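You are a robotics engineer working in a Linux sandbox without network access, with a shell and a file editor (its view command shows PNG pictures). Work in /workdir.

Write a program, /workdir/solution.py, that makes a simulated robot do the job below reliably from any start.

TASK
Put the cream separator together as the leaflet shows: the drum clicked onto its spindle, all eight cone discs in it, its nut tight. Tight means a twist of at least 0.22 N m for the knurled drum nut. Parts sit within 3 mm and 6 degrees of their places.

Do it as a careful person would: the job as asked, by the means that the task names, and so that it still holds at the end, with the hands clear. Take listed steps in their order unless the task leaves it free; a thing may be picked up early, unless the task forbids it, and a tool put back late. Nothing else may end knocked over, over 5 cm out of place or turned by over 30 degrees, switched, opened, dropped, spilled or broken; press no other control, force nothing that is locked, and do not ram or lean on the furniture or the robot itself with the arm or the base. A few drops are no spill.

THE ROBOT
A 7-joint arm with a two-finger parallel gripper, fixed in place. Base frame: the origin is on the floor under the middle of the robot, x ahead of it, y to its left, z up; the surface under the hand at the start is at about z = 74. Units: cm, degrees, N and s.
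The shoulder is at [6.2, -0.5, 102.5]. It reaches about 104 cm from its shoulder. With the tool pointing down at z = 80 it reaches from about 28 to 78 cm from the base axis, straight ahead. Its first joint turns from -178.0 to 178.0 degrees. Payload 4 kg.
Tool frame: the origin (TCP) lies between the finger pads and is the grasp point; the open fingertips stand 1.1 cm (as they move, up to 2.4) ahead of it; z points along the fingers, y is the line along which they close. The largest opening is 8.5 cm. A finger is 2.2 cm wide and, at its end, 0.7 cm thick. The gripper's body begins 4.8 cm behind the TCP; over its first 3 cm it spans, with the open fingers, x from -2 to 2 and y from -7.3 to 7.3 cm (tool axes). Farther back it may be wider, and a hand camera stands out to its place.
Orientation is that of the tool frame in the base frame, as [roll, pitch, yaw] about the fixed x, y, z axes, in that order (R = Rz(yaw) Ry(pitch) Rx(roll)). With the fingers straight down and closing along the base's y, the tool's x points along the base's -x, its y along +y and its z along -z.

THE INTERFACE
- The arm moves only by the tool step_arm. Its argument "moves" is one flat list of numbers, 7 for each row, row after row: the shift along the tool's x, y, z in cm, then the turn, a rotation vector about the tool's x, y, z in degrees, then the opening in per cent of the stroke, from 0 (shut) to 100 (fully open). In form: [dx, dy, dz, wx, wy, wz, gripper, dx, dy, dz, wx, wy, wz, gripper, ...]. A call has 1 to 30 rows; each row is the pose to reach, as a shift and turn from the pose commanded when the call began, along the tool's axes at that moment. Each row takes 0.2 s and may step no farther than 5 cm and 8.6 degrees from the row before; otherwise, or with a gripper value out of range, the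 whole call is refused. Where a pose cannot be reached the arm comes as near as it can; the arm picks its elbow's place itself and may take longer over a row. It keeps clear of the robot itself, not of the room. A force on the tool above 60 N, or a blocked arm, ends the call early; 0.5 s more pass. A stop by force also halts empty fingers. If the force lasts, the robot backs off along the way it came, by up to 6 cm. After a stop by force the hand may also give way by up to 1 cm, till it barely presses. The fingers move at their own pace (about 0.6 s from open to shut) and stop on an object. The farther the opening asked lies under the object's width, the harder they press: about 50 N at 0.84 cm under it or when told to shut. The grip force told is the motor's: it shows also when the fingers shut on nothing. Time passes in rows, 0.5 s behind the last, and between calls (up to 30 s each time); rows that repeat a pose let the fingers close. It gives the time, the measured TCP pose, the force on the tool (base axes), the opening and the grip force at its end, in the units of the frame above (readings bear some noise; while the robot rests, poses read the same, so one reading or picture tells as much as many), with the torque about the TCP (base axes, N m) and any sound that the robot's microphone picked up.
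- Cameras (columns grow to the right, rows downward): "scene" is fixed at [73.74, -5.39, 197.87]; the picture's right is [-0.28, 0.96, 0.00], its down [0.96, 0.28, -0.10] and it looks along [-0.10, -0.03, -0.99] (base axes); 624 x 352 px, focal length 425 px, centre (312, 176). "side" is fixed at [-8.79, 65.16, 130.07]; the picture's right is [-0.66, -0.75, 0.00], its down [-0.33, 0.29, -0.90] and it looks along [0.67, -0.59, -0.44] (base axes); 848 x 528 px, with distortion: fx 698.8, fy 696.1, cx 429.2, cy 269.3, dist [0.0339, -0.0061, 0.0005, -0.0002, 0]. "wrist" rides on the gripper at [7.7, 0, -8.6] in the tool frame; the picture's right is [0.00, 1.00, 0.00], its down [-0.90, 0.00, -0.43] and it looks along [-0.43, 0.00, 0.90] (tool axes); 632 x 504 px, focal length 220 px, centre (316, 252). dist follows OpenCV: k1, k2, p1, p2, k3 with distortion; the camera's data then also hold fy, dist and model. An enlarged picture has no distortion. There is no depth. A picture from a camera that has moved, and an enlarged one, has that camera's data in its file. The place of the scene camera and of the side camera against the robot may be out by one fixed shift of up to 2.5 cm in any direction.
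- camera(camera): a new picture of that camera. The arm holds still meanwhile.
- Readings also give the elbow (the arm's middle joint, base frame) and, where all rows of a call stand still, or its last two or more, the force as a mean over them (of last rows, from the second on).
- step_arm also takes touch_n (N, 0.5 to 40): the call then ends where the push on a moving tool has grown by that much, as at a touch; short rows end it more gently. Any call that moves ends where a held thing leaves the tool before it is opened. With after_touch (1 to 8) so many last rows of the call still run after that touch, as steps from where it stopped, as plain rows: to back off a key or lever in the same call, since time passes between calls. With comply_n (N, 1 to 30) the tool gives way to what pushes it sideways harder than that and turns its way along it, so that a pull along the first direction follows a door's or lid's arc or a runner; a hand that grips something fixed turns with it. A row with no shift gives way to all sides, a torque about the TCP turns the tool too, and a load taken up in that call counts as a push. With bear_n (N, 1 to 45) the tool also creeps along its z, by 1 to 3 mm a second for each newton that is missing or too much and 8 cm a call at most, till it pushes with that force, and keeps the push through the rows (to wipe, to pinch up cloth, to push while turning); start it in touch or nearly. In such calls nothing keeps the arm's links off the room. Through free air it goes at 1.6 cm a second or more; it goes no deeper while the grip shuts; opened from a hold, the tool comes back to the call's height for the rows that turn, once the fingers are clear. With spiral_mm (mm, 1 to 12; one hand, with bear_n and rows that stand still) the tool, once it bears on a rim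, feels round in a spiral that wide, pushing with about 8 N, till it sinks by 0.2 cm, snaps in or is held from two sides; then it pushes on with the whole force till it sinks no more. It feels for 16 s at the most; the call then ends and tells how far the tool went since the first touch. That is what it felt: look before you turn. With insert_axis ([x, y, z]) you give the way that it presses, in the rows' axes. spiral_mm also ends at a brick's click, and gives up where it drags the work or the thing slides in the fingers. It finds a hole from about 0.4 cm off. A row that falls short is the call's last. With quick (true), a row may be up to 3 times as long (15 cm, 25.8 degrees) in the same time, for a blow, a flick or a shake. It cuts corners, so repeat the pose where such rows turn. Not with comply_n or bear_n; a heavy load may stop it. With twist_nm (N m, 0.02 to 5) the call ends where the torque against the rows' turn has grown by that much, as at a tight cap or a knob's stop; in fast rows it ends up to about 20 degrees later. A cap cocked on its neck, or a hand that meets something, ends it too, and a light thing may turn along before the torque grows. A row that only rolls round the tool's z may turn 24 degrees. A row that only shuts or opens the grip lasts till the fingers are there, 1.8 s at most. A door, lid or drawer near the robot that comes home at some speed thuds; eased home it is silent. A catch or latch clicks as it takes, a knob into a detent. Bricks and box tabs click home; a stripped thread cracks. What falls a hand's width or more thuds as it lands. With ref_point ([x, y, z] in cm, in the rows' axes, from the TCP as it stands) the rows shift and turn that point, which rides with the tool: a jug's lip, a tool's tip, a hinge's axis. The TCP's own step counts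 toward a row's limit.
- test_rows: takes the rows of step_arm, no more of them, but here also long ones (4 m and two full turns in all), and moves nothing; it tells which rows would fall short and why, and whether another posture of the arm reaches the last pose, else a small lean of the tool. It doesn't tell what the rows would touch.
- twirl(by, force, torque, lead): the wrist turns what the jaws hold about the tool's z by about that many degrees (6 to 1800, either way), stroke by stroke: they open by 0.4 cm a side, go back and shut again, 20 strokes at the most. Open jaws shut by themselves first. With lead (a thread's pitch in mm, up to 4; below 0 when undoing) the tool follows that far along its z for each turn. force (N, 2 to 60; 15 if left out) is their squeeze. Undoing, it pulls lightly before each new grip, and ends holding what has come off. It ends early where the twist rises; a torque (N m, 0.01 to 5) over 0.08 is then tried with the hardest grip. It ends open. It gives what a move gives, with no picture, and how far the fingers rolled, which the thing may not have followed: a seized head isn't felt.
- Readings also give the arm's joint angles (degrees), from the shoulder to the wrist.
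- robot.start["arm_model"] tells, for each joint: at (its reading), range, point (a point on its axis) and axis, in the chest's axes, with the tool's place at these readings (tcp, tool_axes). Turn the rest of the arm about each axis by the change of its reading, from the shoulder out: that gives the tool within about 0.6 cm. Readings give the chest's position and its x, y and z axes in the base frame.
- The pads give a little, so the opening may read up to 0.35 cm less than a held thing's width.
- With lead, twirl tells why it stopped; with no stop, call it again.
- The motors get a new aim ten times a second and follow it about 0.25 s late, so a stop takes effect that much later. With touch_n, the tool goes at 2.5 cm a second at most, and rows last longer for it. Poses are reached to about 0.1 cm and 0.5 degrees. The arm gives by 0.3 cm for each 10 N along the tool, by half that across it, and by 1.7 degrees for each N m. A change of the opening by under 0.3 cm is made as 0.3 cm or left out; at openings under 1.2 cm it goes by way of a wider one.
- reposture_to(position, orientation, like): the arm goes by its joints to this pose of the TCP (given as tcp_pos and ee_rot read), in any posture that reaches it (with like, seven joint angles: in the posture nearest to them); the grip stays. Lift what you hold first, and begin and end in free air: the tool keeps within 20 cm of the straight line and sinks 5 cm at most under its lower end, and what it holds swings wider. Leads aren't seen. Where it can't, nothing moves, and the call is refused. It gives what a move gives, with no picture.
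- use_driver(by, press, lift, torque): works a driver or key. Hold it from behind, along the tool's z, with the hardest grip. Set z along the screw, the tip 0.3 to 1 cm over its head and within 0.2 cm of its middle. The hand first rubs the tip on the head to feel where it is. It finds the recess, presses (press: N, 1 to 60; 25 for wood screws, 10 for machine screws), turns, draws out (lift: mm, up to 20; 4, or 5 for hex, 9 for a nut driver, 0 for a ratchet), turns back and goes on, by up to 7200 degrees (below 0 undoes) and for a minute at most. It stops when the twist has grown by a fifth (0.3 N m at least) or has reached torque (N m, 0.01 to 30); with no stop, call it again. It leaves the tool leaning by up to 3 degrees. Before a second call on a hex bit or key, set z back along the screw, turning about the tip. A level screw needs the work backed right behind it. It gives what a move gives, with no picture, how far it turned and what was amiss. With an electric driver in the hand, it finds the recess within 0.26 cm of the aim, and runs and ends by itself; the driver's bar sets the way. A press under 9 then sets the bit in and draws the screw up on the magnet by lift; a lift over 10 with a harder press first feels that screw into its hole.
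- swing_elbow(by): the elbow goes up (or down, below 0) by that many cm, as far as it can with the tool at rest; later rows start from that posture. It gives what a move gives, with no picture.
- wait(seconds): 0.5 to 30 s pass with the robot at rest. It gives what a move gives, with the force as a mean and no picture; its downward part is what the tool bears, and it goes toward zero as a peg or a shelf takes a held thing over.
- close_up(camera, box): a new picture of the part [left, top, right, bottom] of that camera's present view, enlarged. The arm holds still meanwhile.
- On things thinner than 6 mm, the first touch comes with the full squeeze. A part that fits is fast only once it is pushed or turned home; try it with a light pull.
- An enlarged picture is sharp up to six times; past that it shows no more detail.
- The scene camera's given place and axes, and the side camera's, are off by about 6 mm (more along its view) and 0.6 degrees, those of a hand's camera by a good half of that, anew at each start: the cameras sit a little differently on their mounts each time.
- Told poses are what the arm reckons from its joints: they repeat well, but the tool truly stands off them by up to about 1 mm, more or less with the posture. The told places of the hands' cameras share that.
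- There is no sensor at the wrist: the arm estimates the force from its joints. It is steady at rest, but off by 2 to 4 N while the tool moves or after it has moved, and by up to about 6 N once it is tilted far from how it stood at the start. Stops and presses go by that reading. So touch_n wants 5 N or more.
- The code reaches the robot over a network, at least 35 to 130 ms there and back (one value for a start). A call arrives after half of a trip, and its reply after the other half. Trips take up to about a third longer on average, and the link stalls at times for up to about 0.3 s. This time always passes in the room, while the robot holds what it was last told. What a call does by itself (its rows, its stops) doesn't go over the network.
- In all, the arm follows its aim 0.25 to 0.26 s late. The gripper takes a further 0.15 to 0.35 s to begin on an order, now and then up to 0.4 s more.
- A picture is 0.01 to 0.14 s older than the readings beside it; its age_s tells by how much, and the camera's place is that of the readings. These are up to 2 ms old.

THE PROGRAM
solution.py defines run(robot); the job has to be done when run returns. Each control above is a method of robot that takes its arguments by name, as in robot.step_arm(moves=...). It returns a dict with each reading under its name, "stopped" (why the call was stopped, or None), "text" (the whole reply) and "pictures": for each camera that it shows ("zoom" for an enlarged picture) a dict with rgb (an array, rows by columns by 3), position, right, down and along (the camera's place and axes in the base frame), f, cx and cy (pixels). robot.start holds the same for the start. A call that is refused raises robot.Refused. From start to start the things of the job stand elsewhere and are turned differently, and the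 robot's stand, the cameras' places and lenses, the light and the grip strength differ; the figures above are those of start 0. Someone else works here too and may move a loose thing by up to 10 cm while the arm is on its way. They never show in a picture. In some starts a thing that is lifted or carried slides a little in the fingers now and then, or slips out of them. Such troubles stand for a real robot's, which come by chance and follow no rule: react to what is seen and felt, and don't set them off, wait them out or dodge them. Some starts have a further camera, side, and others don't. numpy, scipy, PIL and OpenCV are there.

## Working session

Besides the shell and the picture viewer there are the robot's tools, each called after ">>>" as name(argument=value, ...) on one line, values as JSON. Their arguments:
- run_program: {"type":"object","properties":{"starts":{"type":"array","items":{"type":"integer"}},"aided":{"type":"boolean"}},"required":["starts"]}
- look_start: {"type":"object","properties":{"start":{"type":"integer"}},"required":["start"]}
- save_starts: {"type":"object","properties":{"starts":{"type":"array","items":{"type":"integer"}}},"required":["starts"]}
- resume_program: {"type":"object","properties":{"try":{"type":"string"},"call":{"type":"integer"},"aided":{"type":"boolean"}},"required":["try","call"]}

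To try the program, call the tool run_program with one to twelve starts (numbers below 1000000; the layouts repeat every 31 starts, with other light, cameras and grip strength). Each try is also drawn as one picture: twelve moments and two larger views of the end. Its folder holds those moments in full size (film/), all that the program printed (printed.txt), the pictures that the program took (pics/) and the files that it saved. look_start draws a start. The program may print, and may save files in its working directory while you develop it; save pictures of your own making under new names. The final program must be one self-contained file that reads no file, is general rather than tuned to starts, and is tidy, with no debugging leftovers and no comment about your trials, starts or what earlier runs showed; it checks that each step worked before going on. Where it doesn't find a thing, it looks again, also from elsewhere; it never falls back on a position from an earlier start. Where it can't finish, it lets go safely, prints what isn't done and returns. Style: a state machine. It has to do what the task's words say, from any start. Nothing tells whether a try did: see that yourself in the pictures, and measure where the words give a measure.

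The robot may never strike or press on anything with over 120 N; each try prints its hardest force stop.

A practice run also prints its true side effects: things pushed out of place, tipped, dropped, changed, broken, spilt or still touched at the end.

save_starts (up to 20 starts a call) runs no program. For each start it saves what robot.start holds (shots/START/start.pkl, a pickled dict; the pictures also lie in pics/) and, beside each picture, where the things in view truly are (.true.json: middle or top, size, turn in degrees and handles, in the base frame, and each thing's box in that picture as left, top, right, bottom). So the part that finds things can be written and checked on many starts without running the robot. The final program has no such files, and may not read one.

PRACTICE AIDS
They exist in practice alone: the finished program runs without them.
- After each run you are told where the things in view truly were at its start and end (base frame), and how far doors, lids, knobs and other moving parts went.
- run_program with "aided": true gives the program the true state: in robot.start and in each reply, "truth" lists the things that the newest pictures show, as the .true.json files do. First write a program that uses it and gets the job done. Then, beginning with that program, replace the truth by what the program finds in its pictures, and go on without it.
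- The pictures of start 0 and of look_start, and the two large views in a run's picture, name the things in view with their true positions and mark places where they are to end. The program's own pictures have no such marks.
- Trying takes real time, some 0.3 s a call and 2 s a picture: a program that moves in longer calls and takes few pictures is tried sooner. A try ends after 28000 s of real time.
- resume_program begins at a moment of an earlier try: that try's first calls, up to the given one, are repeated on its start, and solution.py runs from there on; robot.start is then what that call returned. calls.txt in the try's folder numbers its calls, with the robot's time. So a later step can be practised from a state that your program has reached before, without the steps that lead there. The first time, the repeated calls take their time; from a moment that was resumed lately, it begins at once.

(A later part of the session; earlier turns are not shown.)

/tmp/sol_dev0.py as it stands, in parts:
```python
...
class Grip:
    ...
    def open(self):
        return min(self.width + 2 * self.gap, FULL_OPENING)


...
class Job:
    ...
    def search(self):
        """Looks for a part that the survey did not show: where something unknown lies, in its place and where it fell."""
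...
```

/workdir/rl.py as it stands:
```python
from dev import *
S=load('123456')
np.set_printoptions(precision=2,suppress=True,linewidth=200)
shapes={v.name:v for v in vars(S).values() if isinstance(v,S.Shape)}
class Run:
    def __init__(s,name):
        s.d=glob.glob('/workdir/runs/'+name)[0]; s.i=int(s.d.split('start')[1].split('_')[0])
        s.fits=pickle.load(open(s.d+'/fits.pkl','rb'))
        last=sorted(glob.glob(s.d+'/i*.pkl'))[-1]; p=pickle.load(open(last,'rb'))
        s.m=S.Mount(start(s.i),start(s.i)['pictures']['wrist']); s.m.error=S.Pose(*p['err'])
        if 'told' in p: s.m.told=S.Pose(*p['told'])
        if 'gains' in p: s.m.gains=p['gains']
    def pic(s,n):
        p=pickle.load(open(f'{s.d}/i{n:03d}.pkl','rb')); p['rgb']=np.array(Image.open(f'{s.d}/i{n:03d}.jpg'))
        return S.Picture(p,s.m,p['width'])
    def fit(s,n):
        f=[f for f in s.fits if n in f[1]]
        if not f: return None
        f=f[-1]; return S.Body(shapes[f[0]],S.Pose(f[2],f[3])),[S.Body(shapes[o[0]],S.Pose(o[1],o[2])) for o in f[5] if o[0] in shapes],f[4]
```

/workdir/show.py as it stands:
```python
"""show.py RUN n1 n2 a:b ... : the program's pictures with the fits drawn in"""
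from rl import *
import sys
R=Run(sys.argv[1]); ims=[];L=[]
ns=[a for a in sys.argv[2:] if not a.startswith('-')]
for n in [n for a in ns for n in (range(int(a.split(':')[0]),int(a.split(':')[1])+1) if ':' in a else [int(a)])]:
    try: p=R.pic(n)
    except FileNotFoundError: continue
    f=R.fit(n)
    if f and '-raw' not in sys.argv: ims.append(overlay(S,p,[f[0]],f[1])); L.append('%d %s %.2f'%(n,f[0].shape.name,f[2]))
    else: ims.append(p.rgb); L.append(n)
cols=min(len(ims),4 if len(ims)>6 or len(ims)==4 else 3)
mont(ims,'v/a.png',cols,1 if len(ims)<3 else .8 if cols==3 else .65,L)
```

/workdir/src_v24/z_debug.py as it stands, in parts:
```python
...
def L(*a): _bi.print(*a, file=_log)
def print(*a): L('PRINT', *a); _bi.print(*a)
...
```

View /workdir/v/a.png

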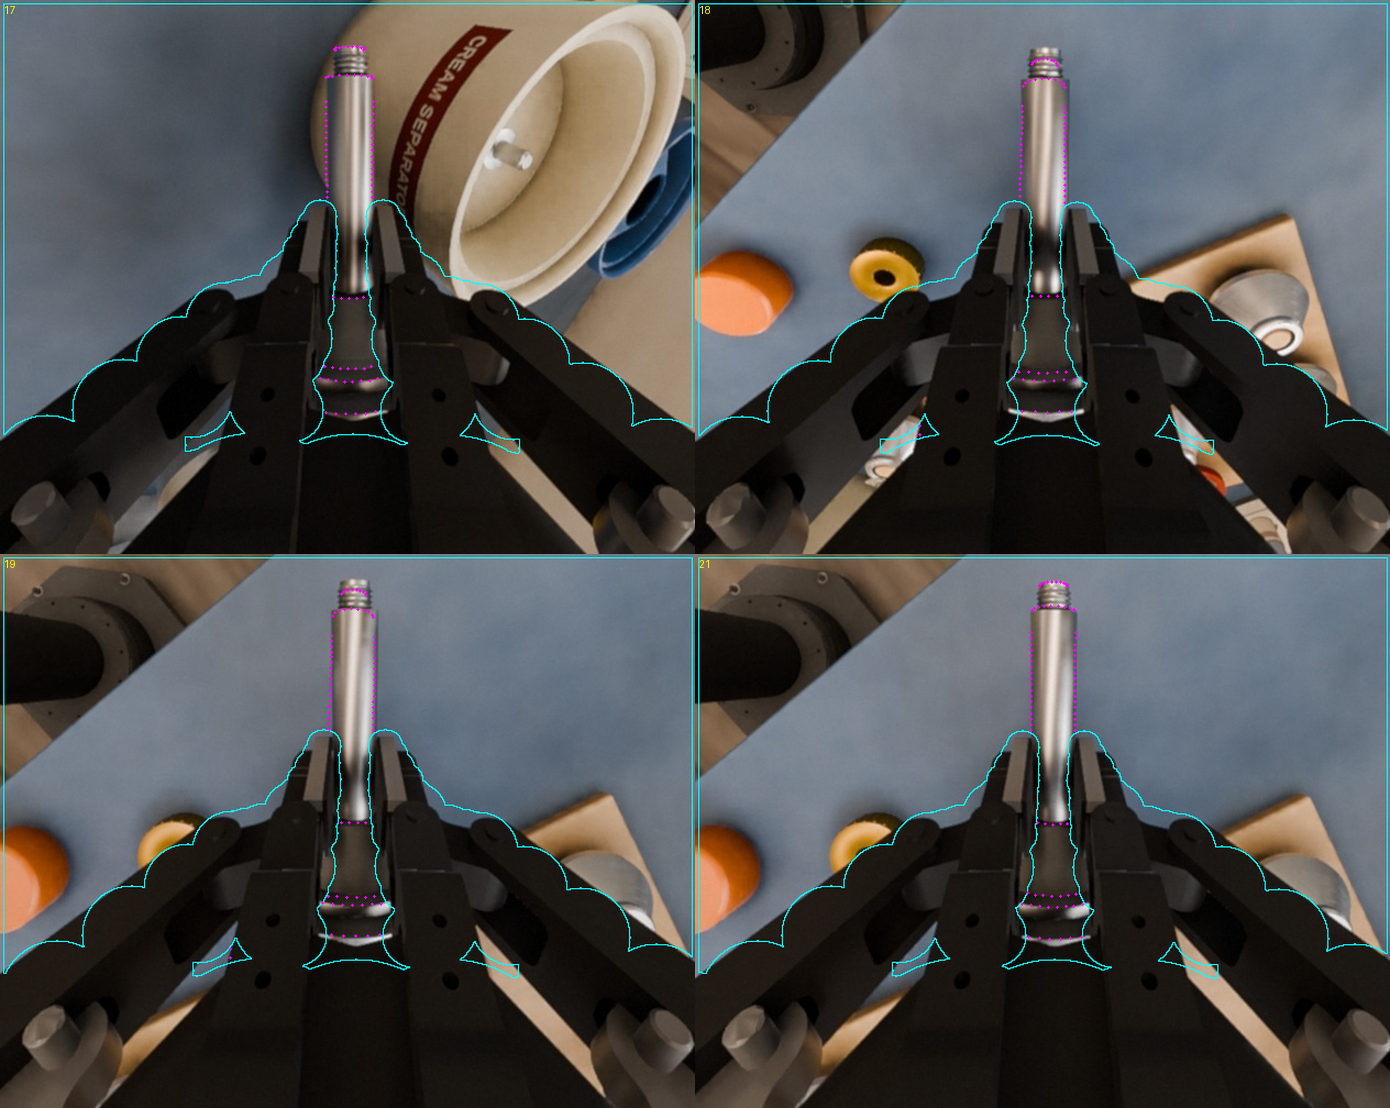

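```bash
cd /workdir && cat > t48.py <<'EOF'
import glob,re
for d in sorted(glob.glob('runs/0[123]*_*')):
    try: L=open(d+'/log.txt').read().split('\n')
    except Exception: continue
    prev=None
    for k,l in enumerate(L):
        if 'SLID' in l:
            f=L[k-1]; pf=[x for x in L[max(0,k-25):k-1] if x.startswith('  fit')]
            plan=[x for x in L[:k] if 'plan final' in x][-1]
            print(d[5:],re.search(r'fit (.*?) i(\[\d+\]) sup (\S+) q\S+ (n\d+)',f).groups(),l.strip()[5:],re.search(r'moved\[.*',f).group(0),'| before',re.search(r'sup \S+ q\S+',pf[-1]).group(0) if pf else '',re.search(r'lean \S+',plan).group(0))
EOF
python t48.py | cut -c1-220 | tail -70
```

```text
021_start4 ('drum base', '[39]', '0.79', 'n85') q 0.32 -> 0.41 [0.31 0.08 0.13] moved[ 0.08  0.07 -1.74] tilt 89.7 | before sup 0.79 q0.41 lean 106
021_start4 ('drum base', '[40]', '0.74', 'n85') q 0.35 -> 0.40 [-0.03 -0.11  0.78] moved[0.09 0.67 0.5 ] tilt 118.7 | before sup 0.79 q0.41 lean 106
021_start4 ('cone disc', '[160]', '1.00', 'n94') q 0.37 -> 0.59 [-0.02 -0.09  0.06] moved[ 0.14 -0.    0.07] tilt 145.8 | before sup 0.78 q0.36 lean 108
022_start10 ('milk spout', '[38]', '0.93', 'n199') q 0.35 -> 0.61 [-0.14 -0.17  0.02] moved[-0.27 -0.17 -0.02] tilt 2.3 | before sup 0.96 q0.68 lean 0
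022_start10 ('float', '[82]', '1.00', 'n92') q 0.26 -> 0.67 [ 0.02  0.01 -0.53] moved[-0.04  0.28  0.56] tilt 13.6 | before sup 0.74 q0.40 lean 0
022_start10 ('milk tank', '[99]', '0.88', 'n215') q 0.41 -> 0.65 [ 0.3   0.06 -0.1 ] moved[ 0.04 -0.27  0.14] tilt 0.9 | before sup 0.93 q0.69 lean 8
022_start11 ('cream spout', '[112]', '0.99', 'n177') q 0.40 -> 0.70 [0.09 0.03 0.23] moved[-0.08 -0.09 -0.23] tilt 2.7 | before sup 0.98 q0.75 lean 0
022_start11 ('cream spout', '[123]', '0.78', 'n161') q 0.30 -> 0.50 [-0.1  -0.22  0.09] moved[ 0.22  0.11 -0.12] tilt 64.0 | before sup 0.80 q0.51 lean 40
022_start11 ('cream spout', '[124]', '0.98', 'n167') q 0.43 -> 0.72 [ 0.09 -0.05  0.34] moved[ 0.35  0.02 -0.2 ] tilt 2.7 | before sup 0.78 q0.50 lean 40
022_start7 ('milk spout', '[26]', '0.95', 'n207') q 0.34 -> 0.57 [ 0.03 -0.18  0.1 ] moved[-0.23  0.17 -0.09] tilt 1.7 | before sup 0.97 q0.65 lean 0
022_start7 ('milk spout', '[38]', '0.96', 'n207') q 0.35 -> 0.55 [-0.1  -0.11  0.09] moved[-0.24  0.05 -0.09] tilt 1.7 | before sup 0.95 q0.61 lean 0
022_start7 ('plug', '[144]', '0.93', 'n57') q 0.50 -> 0.56 [ 0.81 -0.03 -0.5 ] moved[1.08 0.2  0.63] tilt 4.4 | before sup 0.91 q0.50 lean 8
022_start9 ('milk spout', '[78]', '0.94', 'n200') q 0.36 -> 0.57 [-0.04 -0.25  0.03] moved[ 0.09  0.36 -0.03] tilt 1.8 | before sup 0.97 q0.67 lean 0
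022_start9 ('cream spout', '[101]', '0.97', 'n171') q 0.46 -> 0.70 [-0.1  -0.17  0.03] moved[-0.19  0.15 -0.03] tilt 2.4 | before sup 0.99 q0.74 lean 0
023_start28 ('drum base', '[27]', '1.00', 'n100') q 0.46 -> 0.66 [ 0.27 -0.01  0.01] moved[0.1  0.13 0.26] tilt 1.0 | before sup 0.98 q0.65 lean 74
023_start29 ('drum base', '[31]', '0.99', 'n195') q 0.23 -> 0.66 [-0.48 -0.07  0.63] moved[-1.78  0.56 -0.49] tilt 12.7 | before sup 0.99 q0.68 lean 0
023_start29 ('cone disc', '[85]', '1.00', 'n112') q 0.38 -> 0.68 [-0.1  -0.04 -0.28] moved[-0.09  0.09  0.28] tilt 1.2 | before sup 1.00 q0.65 lean 0
023_start30 ('rubber ring', '[46]', '0.99', 'n123') q 0.67 -> 0.72 [ 0.07 -0.12  0.06] moved[0.09 0.11 0.01] tilt 6.6 | before sup 0.94 q0.64 lean 40
023_start30 ('cone disc', '[95]', '0.99', 'n114') q 0.23 -> 0.67 [-0.37 -0.04 -0.39] moved[-0.37  0.02  0.34] tilt 3.1 | before sup 1.00 q0.63 lean 8
023_start30 ('necked disc', '[101]', '0.99', 'n96') q 0.46 -> 0.64 [-0.24 -0.08  0.  ] moved[-0.17  0.06 -0.1 ] tilt 2.0 | before sup 1.00 q0.68 lean 24
023_start30 ('milk tank', '[158]', '0.91', 'n204') q 0.47 -> 0.68 [-0.19 -0.08 -0.07] moved[-0.06  0.17  0.07] tilt 0.5 | before sup 0.94 q0.69 lean 0
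023_start41 ('cream spout', '[113]', '0.95', 'n176') q 0.38 -> 0.65 [-0.18 -0.1   0.22] moved[-0.21 -0.11 -0.21] tilt 2.6 | before sup 0.92 q0.56 lean 0
023_start41 ('float', '[126]', '1.00', 'n95') q 0.25 -> 0.63 [-0.02  0.01 -0.4 ] moved[-0.04  0.23  0.43] tilt 13.3 | before sup 0.51 q0.25 lean 0
023_start44 ('milk spout', '[103]', '0.90', 'n238') q 0.40 -> 0.55 [-0.08  0.23  0.12] moved[-0.32 -0.21 -0.11] tilt 2.1 | before sup 0.89 q0.56 lean 0
023_start44 ('cream spout', '[112]', '0.97', 'n175') q 0.40 -> 0.69 [ 0.01 -0.04  0.15] moved[-0.05  0.08 -0.15] tilt 2.4 | before sup 0.99 q0.72 lean 0
023_start44 ('milk tank', '[131]', '0.91', 'n210') q 0.42 -> 0.66 [-0.21  0.05  0.05] moved[-0.19 -0.07 -0.05] tilt 0.5 | before sup 0.95 q0.68 lean 0
024_start34 ('drum base', '[22]', '0.50', 'n271') q 0.18 -> 0.29 [1.09 0.03 0.03] moved[ 2.31 -0.57  0.1 ] tilt 11.8 | before sup 0.97 q0.67 lean 0
024_start34 ('cone disc', '[149]', '0.96', 'n93') q 0.56 -> 0.61 [-0.35  0.03  0.4 ] moved[ 0.06 -0.34 -0.39] tilt 179.1 | before sup 1.00 q0.73 lean 180
024_start36 ('drum base', '[44]', '0.92', 'n84') q 0.38 -> 0.46 [ 0.36  0.05 -0.29] moved[-0.19 -0.66  0.93] tilt 112.5 | before sup 0.75 q0.39 lean 106
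024_start36 ('drum base', '[45]', '0.82', 'n85') q 0.35 -> 0.42 [ 0.61 -0.01 -0.48] moved[0.32 1.04 1.8 ] tilt 118.7 | before sup 0.92 q0.46 lean 106
024_start36 ('drum base', '[46]', '0.82', 'n79') q 0.33 -> 0.43 [ 0.48 -0.09  0.76] moved[0.53 1.58 1.36] tilt 126.7 | before sup 0.82 q0.42 lean 106
024_start36 ('drum base', '[47]', '0.78', 'n83') q 0.36 -> 0.47 [ 0.03 -0.02  0.81] moved[-0.04  0.47 -1.  ] tilt 102.8 | before sup 0.82 q0.43 lean 106
025_start0 ('drum base', '[25]', '1.00', 'n98') q 0.50 -> 0.69 [ 0.24 -0.07  0.04] moved[ 0.16 -0.08  0.22] tilt 0.6 | before sup 0.99 q0.65 lean 74
025_start6 ('cone disc', '[58]', '1.00', 'n118') q 0.42 -> 0.64 [-0.11  0.09 -0.35] moved[-0.01 -0.18  0.33] tilt 1.7 | before sup 0.94 q0.54 lean 8
028_start5 ('cone disc', '[25]', '0.78', 'n123') q 0.18 -> 0.48 [1.03 0.04 0.46] moved[-0.09 -0.72  0.41] tilt 18.2 | before sup 0.79 q0.51 lean 40
028_start5 ('cone disc', '[92]', '0.84', 'n81') q 0.34 -> 0.43 [-0.96 -0.13  0.62] moved[ 0.02  0.85 -0.56] tilt 119.1 | before sup 0.75 q0.46 lean 116
028_start5 ('cone disc', '[93]', '0.95', 'n120') q 0.44 -> 0.53 [-0.22  0.15  0.61] moved[ 0.12 -0.56 -0.43] tilt 47.4 | before sup 0.84 q0.43 lean 116
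028_start5 ('cone disc', '[102]', '0.68', 'n114') q 0.31 -> 0.41 [0.1  0.03 0.07] moved[ 0.02 -0.13  0.03] tilt 34.8 | before sup 0.80 q0.45 lean 84
028_start5 ('cone disc', '[111]', '0.69', 'n118') q 0.39 -> 0.44 [ 0.11 -0.02 -0.04] moved[-0.03  0.02  0.05] tilt 7.4 | before sup 0.62 q0.40 lean 0
028_start5 ('cone disc', '[209]', '1.00', 'n118') q 0.61 -> 0.68 [-0.07 -0.01  0.  ] moved[-0.13  0.01  0.  ] tilt 3.5 | before sup 1.00 q0.69 lean 0
028_start5 ('cone disc', '[229]', '1.00', 'n117') q 0.62 -> 0.69 [-0.05 -0.03 -0.  ] moved[-0.1   0.04  0.  ] tilt 3.4 | before sup 1.00 q0.67 lean 0
029_start102 ('drum base', '[17]', '0.98', 'n85') q 0.43 -> 0.62 [-0.09 -0.03 -0.25] moved[-0.03 -0.09  0.25] tilt 106.2 | before sup 0.63 q0.29 lean 66
029_start103 ('float', '[129]', '1.00', 'n91') q 0.24 -> 0.66 [ 0.16  0.12 -0.54] moved[0.05 0.43 0.57] tilt 13.0 | before sup 0.69 q0.38 lean 0
029_start103 ('milk tank', '[135]', '0.93', 'n225') q 0.48 -> 0.68 [ 0.27 -0.06 -0.11] moved[ 0.14 -0.23  0.14] tilt 0.9 | before sup 0.94 q0.70 lean 8
029_start104 ('drum base', '[18]', '0.96', 'n76') q 0.16 -> 0.65 [ 0.06 -0.02  0.19] moved[ 0.32  0.57 -0.03] tilt 4.2 | before sup 0.99 q0.69 lean 58
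029_start104 ('drum base', '[24]', '0.98', 'n261') q 0.60 -> 0.68 [0.05 0.   0.51] moved[ 0.08 -0.03 -0.51] tilt 0.4 | before sup 0.97 q0.67 lean 0
029_start104 ('cream spout', '[127]', '0.97', 'n178') q 0.32 -> 0.61 [-0.01  0.02  0.54] moved[-0.01 -0.09 -0.54] tilt 2.8 | before sup 0.96 q0.65 lean 0
029_start93 ('cone disc', '[79]', '0.98', 'n106') q 0.34 -> 0.61 [-0.07  0.   -0.35] moved[-0.07 -0.    0.35] tilt 0.2 | before sup 1.00 q0.60 lean 0
029_start93 ('milk spout', '[106]', '0.88', 'n237') q 0.24 -> 0.54 [-0.22  0.19  0.07] moved[-0.36 -0.06 -0.07] tilt 2.3 | before sup 0.84 q0.54 lean 0
029_start93 ('plug', '[144]', '0.89', 'n56') q 0.46 -> 0.53 [ 0.81  0.05 -0.51] moved[ 1.12 -0.06  0.63] tilt 4.7 | before sup 0.74 q0.43 lean 8
029_start94 ('cream spout', '[116]', '0.97', 'n167') q 0.37 -> 0.72 [-0.12 -0.11  0.38] moved[-0.07  0.22 -0.39] tilt 4.4 | before sup 0.99 q0.65 lean 16
029_start94 ('plug', '[144]', '0.89', 'n62') q 0.52 -> 0.57 [ 0.76  0.05 -0.53] moved[ 1.09 -0.08  0.55] tilt 4.6 | before sup 0.85 q0.50 lean 0
029_start94 ('plug', '[145]', '0.84', 'n58') q 0.32 -> 0.51 [-0.91  0.06 -0.03] moved[-1.52 -0.12 -0.02] tilt 1.8 | before sup 0.89 q0.57 lean 0
029_start97 ('cone disc', '[48]', '0.97', 'n115') q 0.44 -> 0.58 [-0.11  0.06 -0.21] moved[-0.12 -0.04  0.19] tilt 1.5 | before sup 0.98 q0.59 lean 8
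029_start97 ('milk tank', '[157]', '0.88', 'n202') q 0.38 -> 0.59 [-0.24  0.03 -0.02] moved[-0.18  0.16  0.02] tilt 0.4 | before sup 0.95 q0.64 lean 0
029_start98 ('cream spout', '[144]', '0.96', 'n178') q 0.41 -> 0.64 [-0.12 -0.16  0.11] moved[-0.24  0.06 -0.1 ] tilt 2.6 | before sup 0.95 q0.66 lean 0
032_start106 ('cone disc', '[78]', '1.00', 'n106') q 0.45 -> 0.72 [ 0.    0.   -0.72] moved[0.01 0.   0.72] tilt 0.6 | before sup 1.00 q0.70 lean 0
032_start106 ('cream spout', '[127]', '0.98', 'n178') q 0.43 -> 0.66 [ 0.23 -0.15 -0.01] moved[0.1  0.27 0.01] tilt 2.3 | before sup 0.99 q0.67 lean 0
032_start108 ('drum base', '[18]', '0.75', 'n79') q 0.39 -> 0.46 [ 0.36 -0.04 -0.42] moved[-1.14  0.79  2.45] tilt 127.0 | before sup 0.82 q0.43 lean 106
032_start108 ('drum base', '[21]', '0.89', 'n84') q 0.38 -> 0.48 [-0.17  0.08  0.41] moved[ 0.31 -0.03 -1.8 ] tilt 93.7 | before sup 0.75 q0.44 lean 106
032_start108 ('milk spout', '[113]', '0.89', 'n235') q 0.30 -> 0.55 [-0.09 -0.26  0.1 ] moved[-0.37  0.14 -0.1 ] tilt 2.2 | before sup 0.87 q0.57 lean 0
032_start108 ('cream spout', '[124]', '0.90', 'n179') q 0.38 -> 0.65 [-0.11 -0.08  0.11] moved[-0.17  0.01 -0.11] tilt 2.2 | before sup 0.94 q0.69 lean 0
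032_start108 ('milk tank', '[144]', '0.20', 'n256') q 0.07 -> 0.12 [ 0.53 -0.48  1.24] moved[-0.1   1.01 -1.2 ] tilt 7.8 | before sup 0.93 q0.68 lean 0
032_start110 ('milk tank', '[132]', '0.92', 'n239') q 0.38 -> 0.71 [ 0.24 -0.01 -0.09] moved[-0.02 -0.23  0.12] tilt 0.3 | before sup 0.93 q0.74 lean 8
032_start110 ('plug', '[141]', '0.98', 'n87') q 0.55 -> 0.64 [-0.2   0.01 -0.14] moved[-0.49 -0.05  0.1 ] tilt 1.0 | before sup 0.98 q0.63 lean 8
032_start113 ('cream spout', '[189]', '0.97', 'n175') q 0.65 -> 0.71 [ 0.21 -0.17  0.24] moved[ 0.22  0.25 -0.14] tilt 0.2 | before sup 0.94 q0.59 lean 24
032_start114 ('cone disc', '[53]', '0.99', 'n108') q 0.36 -> 0.63 [-0.    0.01 -0.3 ] moved[-0.01 -0.01  0.3 ] tilt 0.1 | before sup 0.97 q0.65 lean 0
032_start114 ('milk spout', '[104]', '0.91', 'n226') q 0.32 -> 0.52 [0.11 0.26 0.01] moved[ 0.16 -0.37 -0.01] tilt 2.3 | before sup 0.87 q0.53 lean 0
032_start114 ('milk tank', '[135]', '0.89', 'n199') q 0.42 -> 0.60 [-0.21  0.01 -0.02] moved[-0.13  0.14  0.02] tilt 0.6 | before sup 0.92 q0.63 lean 0
032_start114 ('milk tank', '[147]', '0.87', 'n198') q 0.42 -> 0.61 [-0.23 -0.02 -0.06] moved[-0.12  0.18  0.06] tilt 0.4 | before sup 0.91 q0.62 lean 0
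```

```bash
cd /workdir && grep -n -B22 -A32 "PRINT grasp: the milk tank" runs/032_start108/log.txt | cut -c1-220; python show.py 032_start108 2 142:146 -raw
```

```text
794-CHECK float (c517)
795-  fit float i[140] sup 1.00 q0.68 n156 p[58.4   7.19 20.24] rel[ 0.06  0.02 20.16] moved[ 0.06  0.02 -0.04] tilt 0.4
796-JUDGE float (c518)
797-CHOOSE milk tank (c518)
798-PLAN milk tank (c518)
799-  plan final=True milk tank side 30 lean 0 r-8 h7.2 tilt 0>0 | [58.34  7.17 96.97] side 30 drop 0.0 rise 2.3 cost 0.4 0.3 cpu 0.2
800-APPROACH milk tank (c518)
801-  c519 t1060 step_24  p[ 57.6  -41.9   17.87] e[ 0.05  0.06 -0.13] 0.2 F[ 2  1 -1] w2.11/0 q[-36  56  10  39  -8  85  62] 
802-  near milk tank i141 0.77
803-  c521 t1062 step_2 {'touch_n': 12} p[ 57.55 -41.95  13.67] e[ 0.    0.01 -0.17] 0.3 F[2 1 0] w2.11/0 q[-36  58  10  44  -8  79  63] 
804-  fit milk tank i[142] sup 0.93 q0.68 n300 p[ 60.19 -49.56   0.01] rel[  1.85 -56.73  -0.06] moved[-0.06 -0.02  0.01] tilt 0.0
805-  c523 t1064 step_2 {'touch_n': 12} p[ 57.51 -41.97  10.28] e[ 0.03  0.02 -0.06] 0.3 F[2 0 0] w2.11/0 q[-36  59   9  47  -8  74  63] 
806-  fit milk tank i[142, 143] sup 0.91 q0.63 n582 p[ 60.17 -49.57   0.  ] rel[  1.83 -56.74  -0.07] moved[-0.02 -0.    0.  ] tilt 0.0
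807-  fit milk tank i[143] sup 0.93 q0.68 n283 p[ 60.15 -49.57   0.01] rel[  1.81 -56.74  -0.06] moved[-0.01  0.    0.01] tilt 0.0
808-GRASP milk tank (c524)
809-  c525 t1066 step_1  p[ 57.46 -41.91   9.96] e[ 0.    0.08 -0.08] 0.3 F[2 1 0] w2.11/0 q[-36  59   9  47  -8  74  63] 
810-  c526 t1067 step_6 {'touch_n': 9} p[ 57.44 -41.96   7.83] e[-0.02  0.03 -0.01] 0.3 F[ 1  0 -1] w2.11/0 q[-36  61  11  49 -10  71  63] 
811-  c527 t1068 step_1  p[ 57.44 -41.96   7.83] e[-0.02  0.03 -0.01] 0.3 F[ 1  0 -1] w2.11/0 q[-36  61  11  49 -10  71  63] 
812-  c528 t1069 step_2  p[ 57.41 -41.98   7.84] e[-0.04 -0.    0.  ] 0.2 F[ 1  1 -1] w0.43/41 q[-36  61  11  49 -10  71  64] mean force: [1.02, 0.73, -0.85]
813-  c529 t1071 step_6  p[ 57.47 -42.01  13.88] e[ 0.01 -0.02  0.04] 0.3 F[ 0 -1 -4] w0.47/41 q[-36  58  10  44  -9  79  63] 
814-  fit milk tank i[144] sup 0.20 q0.12 n256 p[ 60.16 -48.53   4.79] rel[  1.81 -55.7    4.72] moved[-0.1   1.01 -1.2 ] tilt 7.8
815-  SLID q 0.07 -> 0.12 [ 0.53 -0.48  1.24]
816:PRINT grasp: the milk tank does not sit right in the fingers
817-RECOVER milk tank (c531)
818-STOP stopped in row 4: the held thing left the tool; the commanded pose is now the measured one [-0.01, 0.13, -0.03]
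819-  c532 t1074 step_22  p[ 57.5  -41.71  18.3 ] e[  4.26 -25.29   6.43] 0.1 F[ 2 -1  0] w0.00/32 q[-36  56  10  39  -9  86  62] stopped in row 4: the held thing left the tool; the commanded pose is now the measured one
820-  c533 t1078 step_15  p[ 51.21 -24.45  11.91] e[-0.03 -0.03  0.04] 0.2 F[ 0  1 -1] w0.00/32 q[-23  38   9  88  -7  54  54] 
821-  c534 t1082 step_21 {'touch_n': 6.5} p[ 51.21 -24.39   7.37] e[0.   0.06 0.05] 0.0 F[ 1  0 -1] w0.00/32 q[-24  42   8  91  -7  48  54] 
822-  c535 t1084 step_2  p[ 51.21 -24.39   7.37] e[0.   0.04 0.04] 0.0 F[ 1  0 -1] w2.08/0 q[-24  42   8  91  -7  48  54] mean force: [0.87, 0.02, -1.05]
823-  c536 t1096 step_21 {'touch_n': 15} p[ 51.22 -24.41  38.29] e[ 0.01 -0.02  0.02] 0.0 F[ 1  1 -1] w2.08/0 q[-23  29  11  55  -5  97  52] 
824-SURVEY milk tank (c536)
825-  c537 t1098 repos  p[ 47.99 -41.98  40.98] F[ 3  2 -1] w2.08/0 q[-50  36   0  39 -10  98  49] 
826-  c538 t1100 step_1  p[ 48.01 -42.    41.  ] e[0.01 0.   0.  ] 0.3 F[ 2  1 -1] w0.00/35 q[-50  35   0  39 -10  97  48] 
827-  c540 t1102 step_5  p[ 48.1  -21.09  41.02] e[ 0.1  -0.09  0.02] 0.4 F[ 3 -1 -1] w0.00/35 q[-33  13  -3  74  -6  82  31] 
828-  c542 t1104 step_5  p[48.03  0.01 40.96] e[ 0.03  0.01 -0.04] 0.3 F[ 1 -2 -1] w0.00/36 q[-12   5 -13  84   2  78  -2] 
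829-  c544 t1105 step_5  p[48.06 20.99 41.01] e[ 0.06 -0.01  0.01] 0.3 F[ 2  0 -1] w0.00/35 q[ 14  15 -23  73  14  83 -37] 
830-  c546 t1108 step_5  p[48.07 41.88 41.13] e[ 0.07 -0.12  0.13] 0.3 F[ 2  0 -1] w0.00/35 q[ 42  37 -24  38  26  99 -55] 
831-  fit milk tank i[145, 146, 147, 148, 149] sup 0.76 q0.45 n855 p[ 59.   -44.76  -0.01] rel[  0.66 -51.93  -0.08] moved[ 0.   -0.16 -0.01] tilt 0.3
832-  fit plug i[145, 146, 147, 148, 149] sup 0.59 q0.33 n485 p[69.88 21.89  0.89] rel[11.54 14.72  0.82] moved[-0.12  0.09  0.09] tilt 0.1
833-  mount [-0.09  0.12 -0.15] [-0.36 -0.17 -0.17] housing [58.34  7.17 74.07] label -180 [('milk tank', [59.0, -45.0], 0), ('plug', [70.0, 22.0], 0)]
834-CHOOSE milk tank (c547)
835-  c548 t1119 step_30  p[ 70.65 -15.86  25.82] e[ 0.16  0.19 -0.01] 0.2 F[ 2 -1 -1] w0.00/35 q[-16  46 -15  48  18  78 -41] 
836-  c549 t1121 step_10  p[ 63.95 -35.23  20.91] e[ 0.12  0.11 -0.07] 0.2 F[1 0 0] w0.00/35 q[-34  49 -13  51  17  71 -38] 
837-  c551 t1125 step_11  p[ 54.64 -41.06  22.3 ] e[ 0.04 -0.03 -0.08] 0.1 F[ 2 -1 -1] w0.00/36 q[-51  42 -22  65  17  64 -10] mean force: [2.32, -0.67, -0.66]
838-  c553 t1128 step_12  p[ 50.57 -51.01  20.88] e[ 0.04  0.06 -0.1 ] 0.2 F[ 2 -1 -1] w0.00/36 q[-62  50 -28  52  17  70  22] mean force: [2.25, -0.34, -1.11]
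839-  fit milk tank i[150, 151, 152] sup 0.86 q0.53 n1064 p[ 58.96 -44.75  -0.01] rel[  0.62 -51.91  -0.08] moved[-0.04  0.02 -0.01] tilt 0.0
840-  fit milk tank i[150, 151, 152] sup 0.86 q0.53 n1064 p[ 58.96 -44.75  -0.01] rel[  0.62 -51.91  -0.08] moved[-0.04  0.02 -0.01] tilt 0.0
841-PLAN milk tank (c554)
842-  plan final=True milk tank side 0 lean 0 r-8 h7.2 tilt 0>0 | [58.34  7.17 96.97] side 30 drop 0.0 rise 2.3 cost 0.3 0.3 cpu 0.3
843-APPROACH milk tank (c554)
844-  c555 t1133 step_14  p[ 60.46 -36.79  17.9 ] e[ 0.06  0.03 -0.1 ] 0.1 F[ 1  0 -1] w2.08/0 q[-41  57 -24  41  20  85  16] 
845-  near milk tank i153 0.79
846-  c557 t1135 step_2 {'touch_n': 12} p[ 60.47 -36.82  13.85] e[0.07 0.   0.01] 0.1 F[2 1 0] w2.08/0 q[-42  59 -25  46  22  79  14] 
847-  fit milk tank i[154] sup 0.95 q0.71 n301 p[ 58.93 -44.76   0.01] rel[  0.59 -51.92  -0.06] moved[-0.03 -0.01  0.01] tilt 0.0
848-  c559 t1138 step_2 {'touch_n': 12} p[ 60.36 -36.79  10.27] e[-0.01  0.05 -0.07] 0.1 F[1 0 0] w2.08/0 q[-43  60 -25  49  22  74  13] 
```

View /workdir/v/a.png

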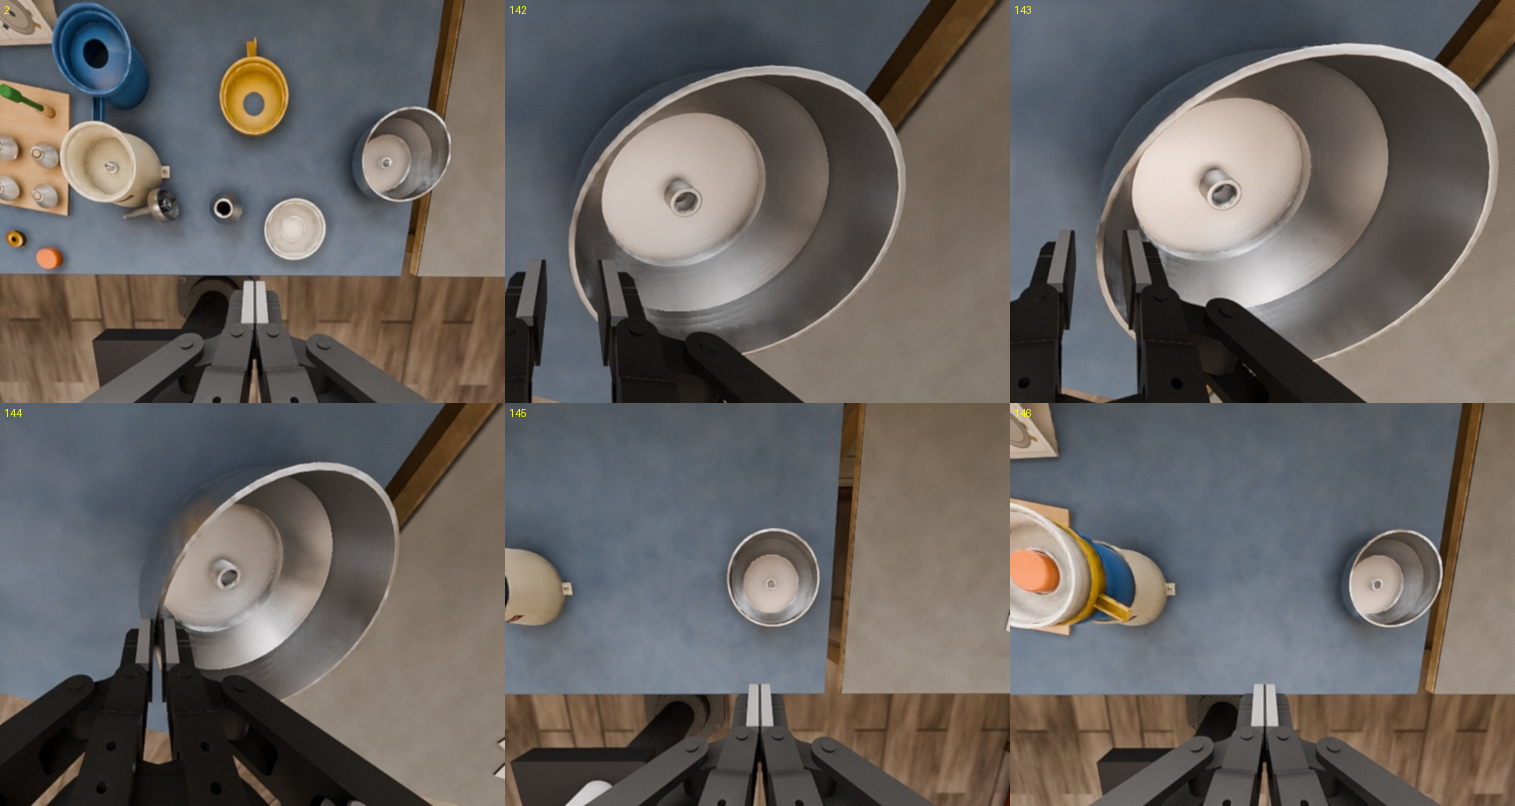

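```bash
cd /workdir && sed -n '45,150p' runs/032_start113/log.txt | cut -c1-200 | grep -v "^  c[0-9]* t[0-9]* \(step_5 \|repos\|step_1 \)" | head -80; python show.py 032_start113 2 3 14:16 19 -raw
```

```text
  fit near 12s drum base i[3, 2, 4] sup 0.79 q0.46 n759 p[75.06 -4.64  4.05] rel[16.47 -6.96  4.08] moved[1.97 0.46 4.05] tilt 106.1
  mount [-0.34  0.13 -0.16] [ 0.14  0.33 -0.13] housing [58.58  2.32 73.97] label -180 [('milk tank', [61.0, -51.0], 0), ('milk spout', [65.0, -16.0], 0), ('cream spout', [72.0, -32.0], 0), ('float ch
CHOOSE drum base (c24)
  c25 t76 step_17  p[69.2   5.27 19.97] e[ 0.01  0.02 -0.05] 0.2 F[ 3 -2 -1] w0.00/30 q[ -4  44 -25  65  27  66 -47] 
  c27 t79 step_12  p[65.03 -4.67 21.5 ] e[0.04 0.04 0.07] 0.1 F[3 0 1] w0.00/30 q[-23  38 -33  77  24  60 -17] mean force: [2.75, 0.19, 0.72]
  c29 t82 step_13  p[ 67.59 -15.19  20.03] e[0.06 0.03 0.01] 0.1 F[ 2 -1 -1] w0.00/30 q[-35  48 -40  65  26  65  15] mean force: [1.38, -0.63, -0.17]
  fit drum base i[11, 12, 13] sup 0.93 q0.55 n889 p[75.   -4.71  4.06] rel[16.42 -7.03  4.08] moved[-0.05 -0.07 -0.03] tilt 106.6
  fit drum base i[11, 12, 13] sup 0.93 q0.55 n889 p[75.   -4.71  4.06] rel[16.42 -7.03  4.08] moved[-0.05 -0.07 -0.03] tilt 106.6
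PLAN drum base (c30)
  plan final=False drum base side 210 lean 106 r0 h6.2 tilt 106>106 | [ 43.76 -21.61  78.08] side 180 drop 0.0 rise 4.0 cost 7.2 1.6 cpu 1.2
APPROACH drum base (c30)
  c31 t93 step_30  p[68.44 -9.76 18.01] e[ 0.02 -0.02  0.01] 0.3 F[ 3 -2  0] w2.60/0 q[-20  55 -46  56  50  83  87] 
  c32 t98 step_24  p[69.02 -4.55 18.03] e[-0.04  0.    0.03] 0.3 F[ 3  1 -1] w2.60/0 q[ -8  60 -48  54  66  94 146] mean force: [3.12, 0.67, -1.3]
  near milk spout i14 0.75
  near drum base i14 0.58
  c34 t102 step_3 {'touch_n': 12} p[69.06 -4.58  9.74] e[ 0.   -0.03 -0.03] 0.2 F[3 1 0] w2.60/0 q[ -8  65 -46  59  68  87 140] 
  fit drum base i[15] sup 0.88 q0.57 n216 p[74.87 -4.84  4.07] rel[16.28 -7.16  4.1 ] moved[-0.14 -0.13 -0.01] tilt 106.6
  c36 t105 step_2 {'touch_n': 12} p[68.91 -4.7   6.25] e[-0.01 -0.02 -0.02] 0.3 F[3 0 0] w2.60/0 q[ -8  68 -45  61  69  84 138] 
  fit drum base i[15, 16] sup 0.79 q0.48 n314 p[74.87 -4.83  4.07] rel[16.28 -7.15  4.1 ] moved[-0.01  0.   -0.01] tilt 106.6
  fit drum base i[16] sup 0.53 q0.24 n98 p[74.87 -4.83  4.08] rel[16.28 -7.15  4.1 ] moved[-0.01  0.   -0.01] tilt 106.5
GRASP drum base (c37)
  c39 t108 step_6 {'touch_n': 9} p[68.96 -4.55  5.52] e[0.04 0.13 1.75] 0.3 F[ 3 -1  0] w2.60/0 q[ -8  68 -44  61  70  83 137] stopped in row 4: the force on the tool changed by as much as was asked; 
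PRINT grasp: the arm was stopped: stopped in row 4: the force on the tool changed by as much as was asked; the commanded pose now lies on the row's line, as far along as the tool got
RECOVER drum base (c39)
  c40 t109 step_2  p[68.91 -4.69  5.52] e[-0.05 -0.14  0.  ] 0.0 F[2 0 0] w2.60/0 q[ -8  68 -44  62  70  83 137] mean force: [2.07, -0.39, -0.06]
  c41 t119 step_17 {'touch_n': 15} p[68.98 -4.8  29.98] e[ 0.07 -0.11 -0.02] 0.1 F[3 1 0] w2.60/0 q[ -4  54 -46  39  63 104 159] 
SURVEY drum base (c41)
  fit milk tank i[17, 18, 19, 20, 21] sup 0.80 q0.49 n703 p[ 61.35 -51.37  -0.14] rel[  2.76 -53.69  -0.12] moved[ 0.15  0.03 -0.14] tilt 0.2
  fit milk spout i[17, 18, 19, 20, 21] sup 0.81 q0.51 n1194 p[ 65.18 -16.16  -0.25] rel[  6.59 -18.48  -0.22] moved[ 0.18  0.04 -0.25] tilt 0.1
  headed milk spout 179.2 score 0.45
  fit cream spout i[17, 18, 19, 20, 21] sup 0.89 q0.59 n744 p[ 72.48 -32.28  -0.19] rel[ 13.89 -34.59  -0.16] moved[ 0.08 -0.08 -0.19] tilt 0.4
  headed cream spout 3.7 score 0.63
  fit float chamber i[17, 18, 19, 20, 21] sup 0.70 q0.37 n1120 p[ 47.98 -33.02  -0.18] rel[-10.6  -35.34  -0.15] moved[-0.02 -0.22 -0.18] tilt 0.5
  fit necked disc i[17, 18, 19, 20, 21] sup 0.82 q0.44 n403 p[63.27 49.17  1.89] rel[ 4.68 46.85  1.91] moved[ 0.07  0.17 -0.11] tilt 0.2
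  fit rubber ring i[17, 18, 19, 20, 21] sup 0.77 q0.50 n694 p[65.78 38.92  1.7 ] rel[ 7.2  36.6   1.73] moved[-0.02 -0.08 -0.1 ] tilt 0.1
  fit float i[17, 18, 19, 20, 21] sup 0.76 q0.50 n768 p[49.03 10.13 -0.04] rel[-9.55  7.81 -0.01] moved[ 0.03 -0.07 -0.04] tilt 0.2
  fit plug i[17, 18, 19, 20, 21] sup 0.70 q0.42 n456 p[69.88 24.54  0.8 ] rel[11.29 22.22  0.82] moved[-0.12 -0.06 -0.  ] tilt 0.1
  fit drum hood i[17, 18, 19, 20, 21] sup 0.87 q0.52 n1284 p[42.59 -3.77 -0.17] rel[-15.99  -6.09  -0.14] moved[-0.01  0.03 -0.17] tilt 0.4
  fit drum nut i[17, 18, 19, 20, 21] sup 0.79 q0.53 n367 p[71.38 11.28 -0.16] rel[12.79  8.96 -0.14] moved[-0.02  0.08 -0.16] tilt 0.0
  fit cone disc i[17, 18, 19, 20, 21] sup 0.82 q0.50 n434 p[46.78 44.88  2.  ] rel[-11.81  42.56   2.02] moved[-0.02 -0.12 -0.  ] tilt 0.0
  fit cone disc i[17, 18, 19, 20, 21] sup 0.87 q0.50 n586 p[61.34 22.34  1.9 ] rel[ 2.76 20.02  1.92] moved[-0.06 -0.06 -0.1 ] tilt 0.2
  fit cone disc i[17, 18, 19, 20, 21] sup 0.78 q0.47 n431 p[54.98 46.96  2.02] rel[-3.6  44.65  2.04] moved[-0.02 -0.04  0.02] tilt 0.1
  fit cone disc i[17, 18, 19, 20, 21] sup 0.89 q0.47 n507 p[59.23 30.57  1.94] rel[ 0.65 28.25  1.97] moved[ 0.03 -0.03 -0.06] tilt 0.1
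  fit cone disc i[17, 18, 19, 20, 21] sup 0.88 q0.48 n583 p[50.98 28.47  1.92] rel[-7.6  26.15  1.94] moved[-0.02  0.07 -0.08] tilt 0.1
  fit cone disc i[17, 18, 19, 20, 21] sup 0.89 q0.53 n561 p[53.09 20.24  1.85] rel[-5.5  17.92  1.87] moved[-0.11 -0.16 -0.15] tilt 0.1
  fit cone disc i[17, 18, 19, 20, 21] sup 0.89 q0.51 n442 p[48.87 36.69  1.93] rel[-9.72 34.37  1.95] moved[ 0.07  0.09 -0.07] tilt 0.1
  fit cone disc i[17, 18, 19, 20, 21] sup 0.87 q0.42 n435 p[57.12 38.79  2.05] rel[-1.47 36.47  2.07] moved[-0.08 -0.01  0.05] tilt 0.1
  fit drum base i[17, 18, 19, 20, 21] sup 0.45 q0.21 n625 p[87.8  33.11  0.2 ] rel[29.21 30.79  0.23] moved[-0.    0.11  0.2 ] tilt 0.1
  mount [-0.34  0.13 -0.16] [ 0.14  0.33 -0.13] housing [58.58  2.32 73.97] label -180 [('milk tank', [61.0, -51.0], 0), ('milk spout', [65.0, -16.0], 0), ('cream spout', [72.0, -32.0], 0), ('float ch
CHOOSE drum base (c53)
  c54 t171 step_14  p[68.68 34.87 24.93] e[-0.08  0.08 -0.05] 0.1 F[ 1 -1  0] w0.00/30 q[ 26  57 -23  29  26  86 -35] 
  c56 t174 step_10  p[72.56 27.   26.54] e[-0.05  0.02 -0.  ] 0.2 F[ 2  0 -1] w0.00/30 q[ 16  56 -28  28  25  86  -7] mean force: [1.92, 0.06, -0.97]
  c58 t177 step_11  p[75.29 18.69 24.98] e[ 0. -0.  0.] 0.1 F[2 0 1] w0.00/30 q[  6  58 -33  27  23  87  22] mean force: [1.7, -0.32, 1.08]
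  fit drum base i[22, 23, 24] sup 0.31 q0.16 n1076 p[87.93 33.09  0.08] rel[29.34 30.77  0.1 ] moved[ 0.13 -0.02  0.08] tilt 1.4
  nothing near [87.8  33.11 80.3 ]
  fit drum base i[22, 23, 24] sup 0.31 q0.16 n1076 p[87.93 33.09  0.08] rel[29.34 30.77  0.1 ] moved[ 0.13 -0.02  0.08] tilt 1.4
CHOOSE drum base (c59)
SEARCH drum base (c59)
  c60 t188 step_22  p[70.77  3.41 20.13] e[-0.08  0.04  0.06] 0.2 F[1 0 1] w0.00/30 q[ -2  45 -18  62  21  66 -42] 
  c62 t191 step_11  p[67.19 -5.21 21.2 ] e[-0.02  0.03 -0.04] 0.2 F[2 1 2] w0.00/30 q[-19  40 -27  72  21  61 -14] mean force: [1.93, 0.62, 1.12]
  c64 t194 step_12  p[ 69.29 -14.32  20.06] e[-0.02  0.03 -0.01] 0.1 F[ 3 -1  2] w0.00/30 q[-31  48 -35  61  22  66  16] mean force: [2.37, -0.82, 2.24]
  fit near 14s drum base i[25, 26, 27] sup 0.83 q0.50 n862 p[75.07 -5.51  4.06] rel[16.49 -7.83  4.08] moved[2.24 0.24 4.06] tilt 106.6
  c66 t212 step_13  p[69.25  4.64 20.01] e[-0.03 -0.07  0.02] 0.3 F[ 2  0 -1] w0.00/30 q[ -2  43 -19  66  22  64 -44] mean force: [2.15, -0.39, -0.46]
  c68 t215 step_12  p[65.02 -5.21 21.39] e[ 0.02  0.01 -0.01] 0.3 F[ 3 -2 -1] w0.00/30 q[-20  37 -27  77  20  58 -15] mean force: [3.14, -1.43, 0.26]
  c70 t218 step_13  p[ 67.5  -15.79  20.01] e[ 0.06 -0.04  0.02] 0.2 F[2 0 3] w0.00/30 q[-34  46 -35  65  21  65  18] mean force: [2.23, -0.38, 2.28]
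  fit drum base i[28, 29, 30] sup 0.92 q0.58 n892 p[75.07 -5.51  4.05] rel[16.49 -7.83  4.08] moved[ 0.  0. -0.] tilt 106.6
  fit drum base i[28, 29, 30] sup 0.92 q0.58 n892 p[75.07 -5.51  4.05] rel[16.49 -7.83  4.08] moved[ 0.  0. -0.] tilt 106.6
PLAN drum base (c71)
  plan final=False drum base side 210 lean 106 r0 h6.2 tilt 106>106 | [ 43.76 -21.61  78.08] side 180 drop 0.0 rise 4.0 cost 12.0 1.6 cpu 1.3
APPROACH drum base (c71)
  c72 t229 step_30  p[ 68.54 -10.17  18.12] e[0.05 0.01 0.12] 0.4 F[ 2  0 -1] w2.60/0 q[-18  55 -41  54  46  84  92] 
  c73 t234 step_22  p[69.17 -4.97 17.98] e[ 0.02  0.05 -0.02] 0.3 F[ 1  0 -1] w2.60/0 q[ -6  60 -42  51  62  94 146] mean force: [0.89, -0.6, -0.71]
  near milk spout i31 0.73
  near drum base i31 0.58
  c75 t239 step_3 {'touch_n': 12} p[69.15 -4.99  9.89] e[0.   0.03 0.12] 0.3 F[ 3 -1 -1] w2.60/0 q[ -6  64 -41  57  64  86 140] 
  fit drum base i[32] sup 0.91 q0.58 n224 p[74.93 -5.65  4.06] rel[16.35 -7.96  4.09] moved[-0.15 -0.14 -0.02] tilt 106.6
  c77 t242 step_2 {'touch_n': 12} p[69.03 -5.16  6.29] e[ 0.02 -0.01  0.02] 0.4 F[ 2 -1  2] w2.60/0 q[ -7  67 -40  58  65  83 138] 
  fit drum base i[32, 33] sup 0.76 q0.46 n328 p[74.92 -5.64  4.07] rel[16.34 -7.96  4.1 ] moved[-0.02  0.   -0.01] tilt 106.7
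  fit drum base i[33] sup 0.41 q0.15 n104 p[74.93 -5.64  4.08] rel[16.34 -7.96  4.11] moved[ 0. -0.  0.] tilt 106.4
PRINT approach: the drum base has moved
```

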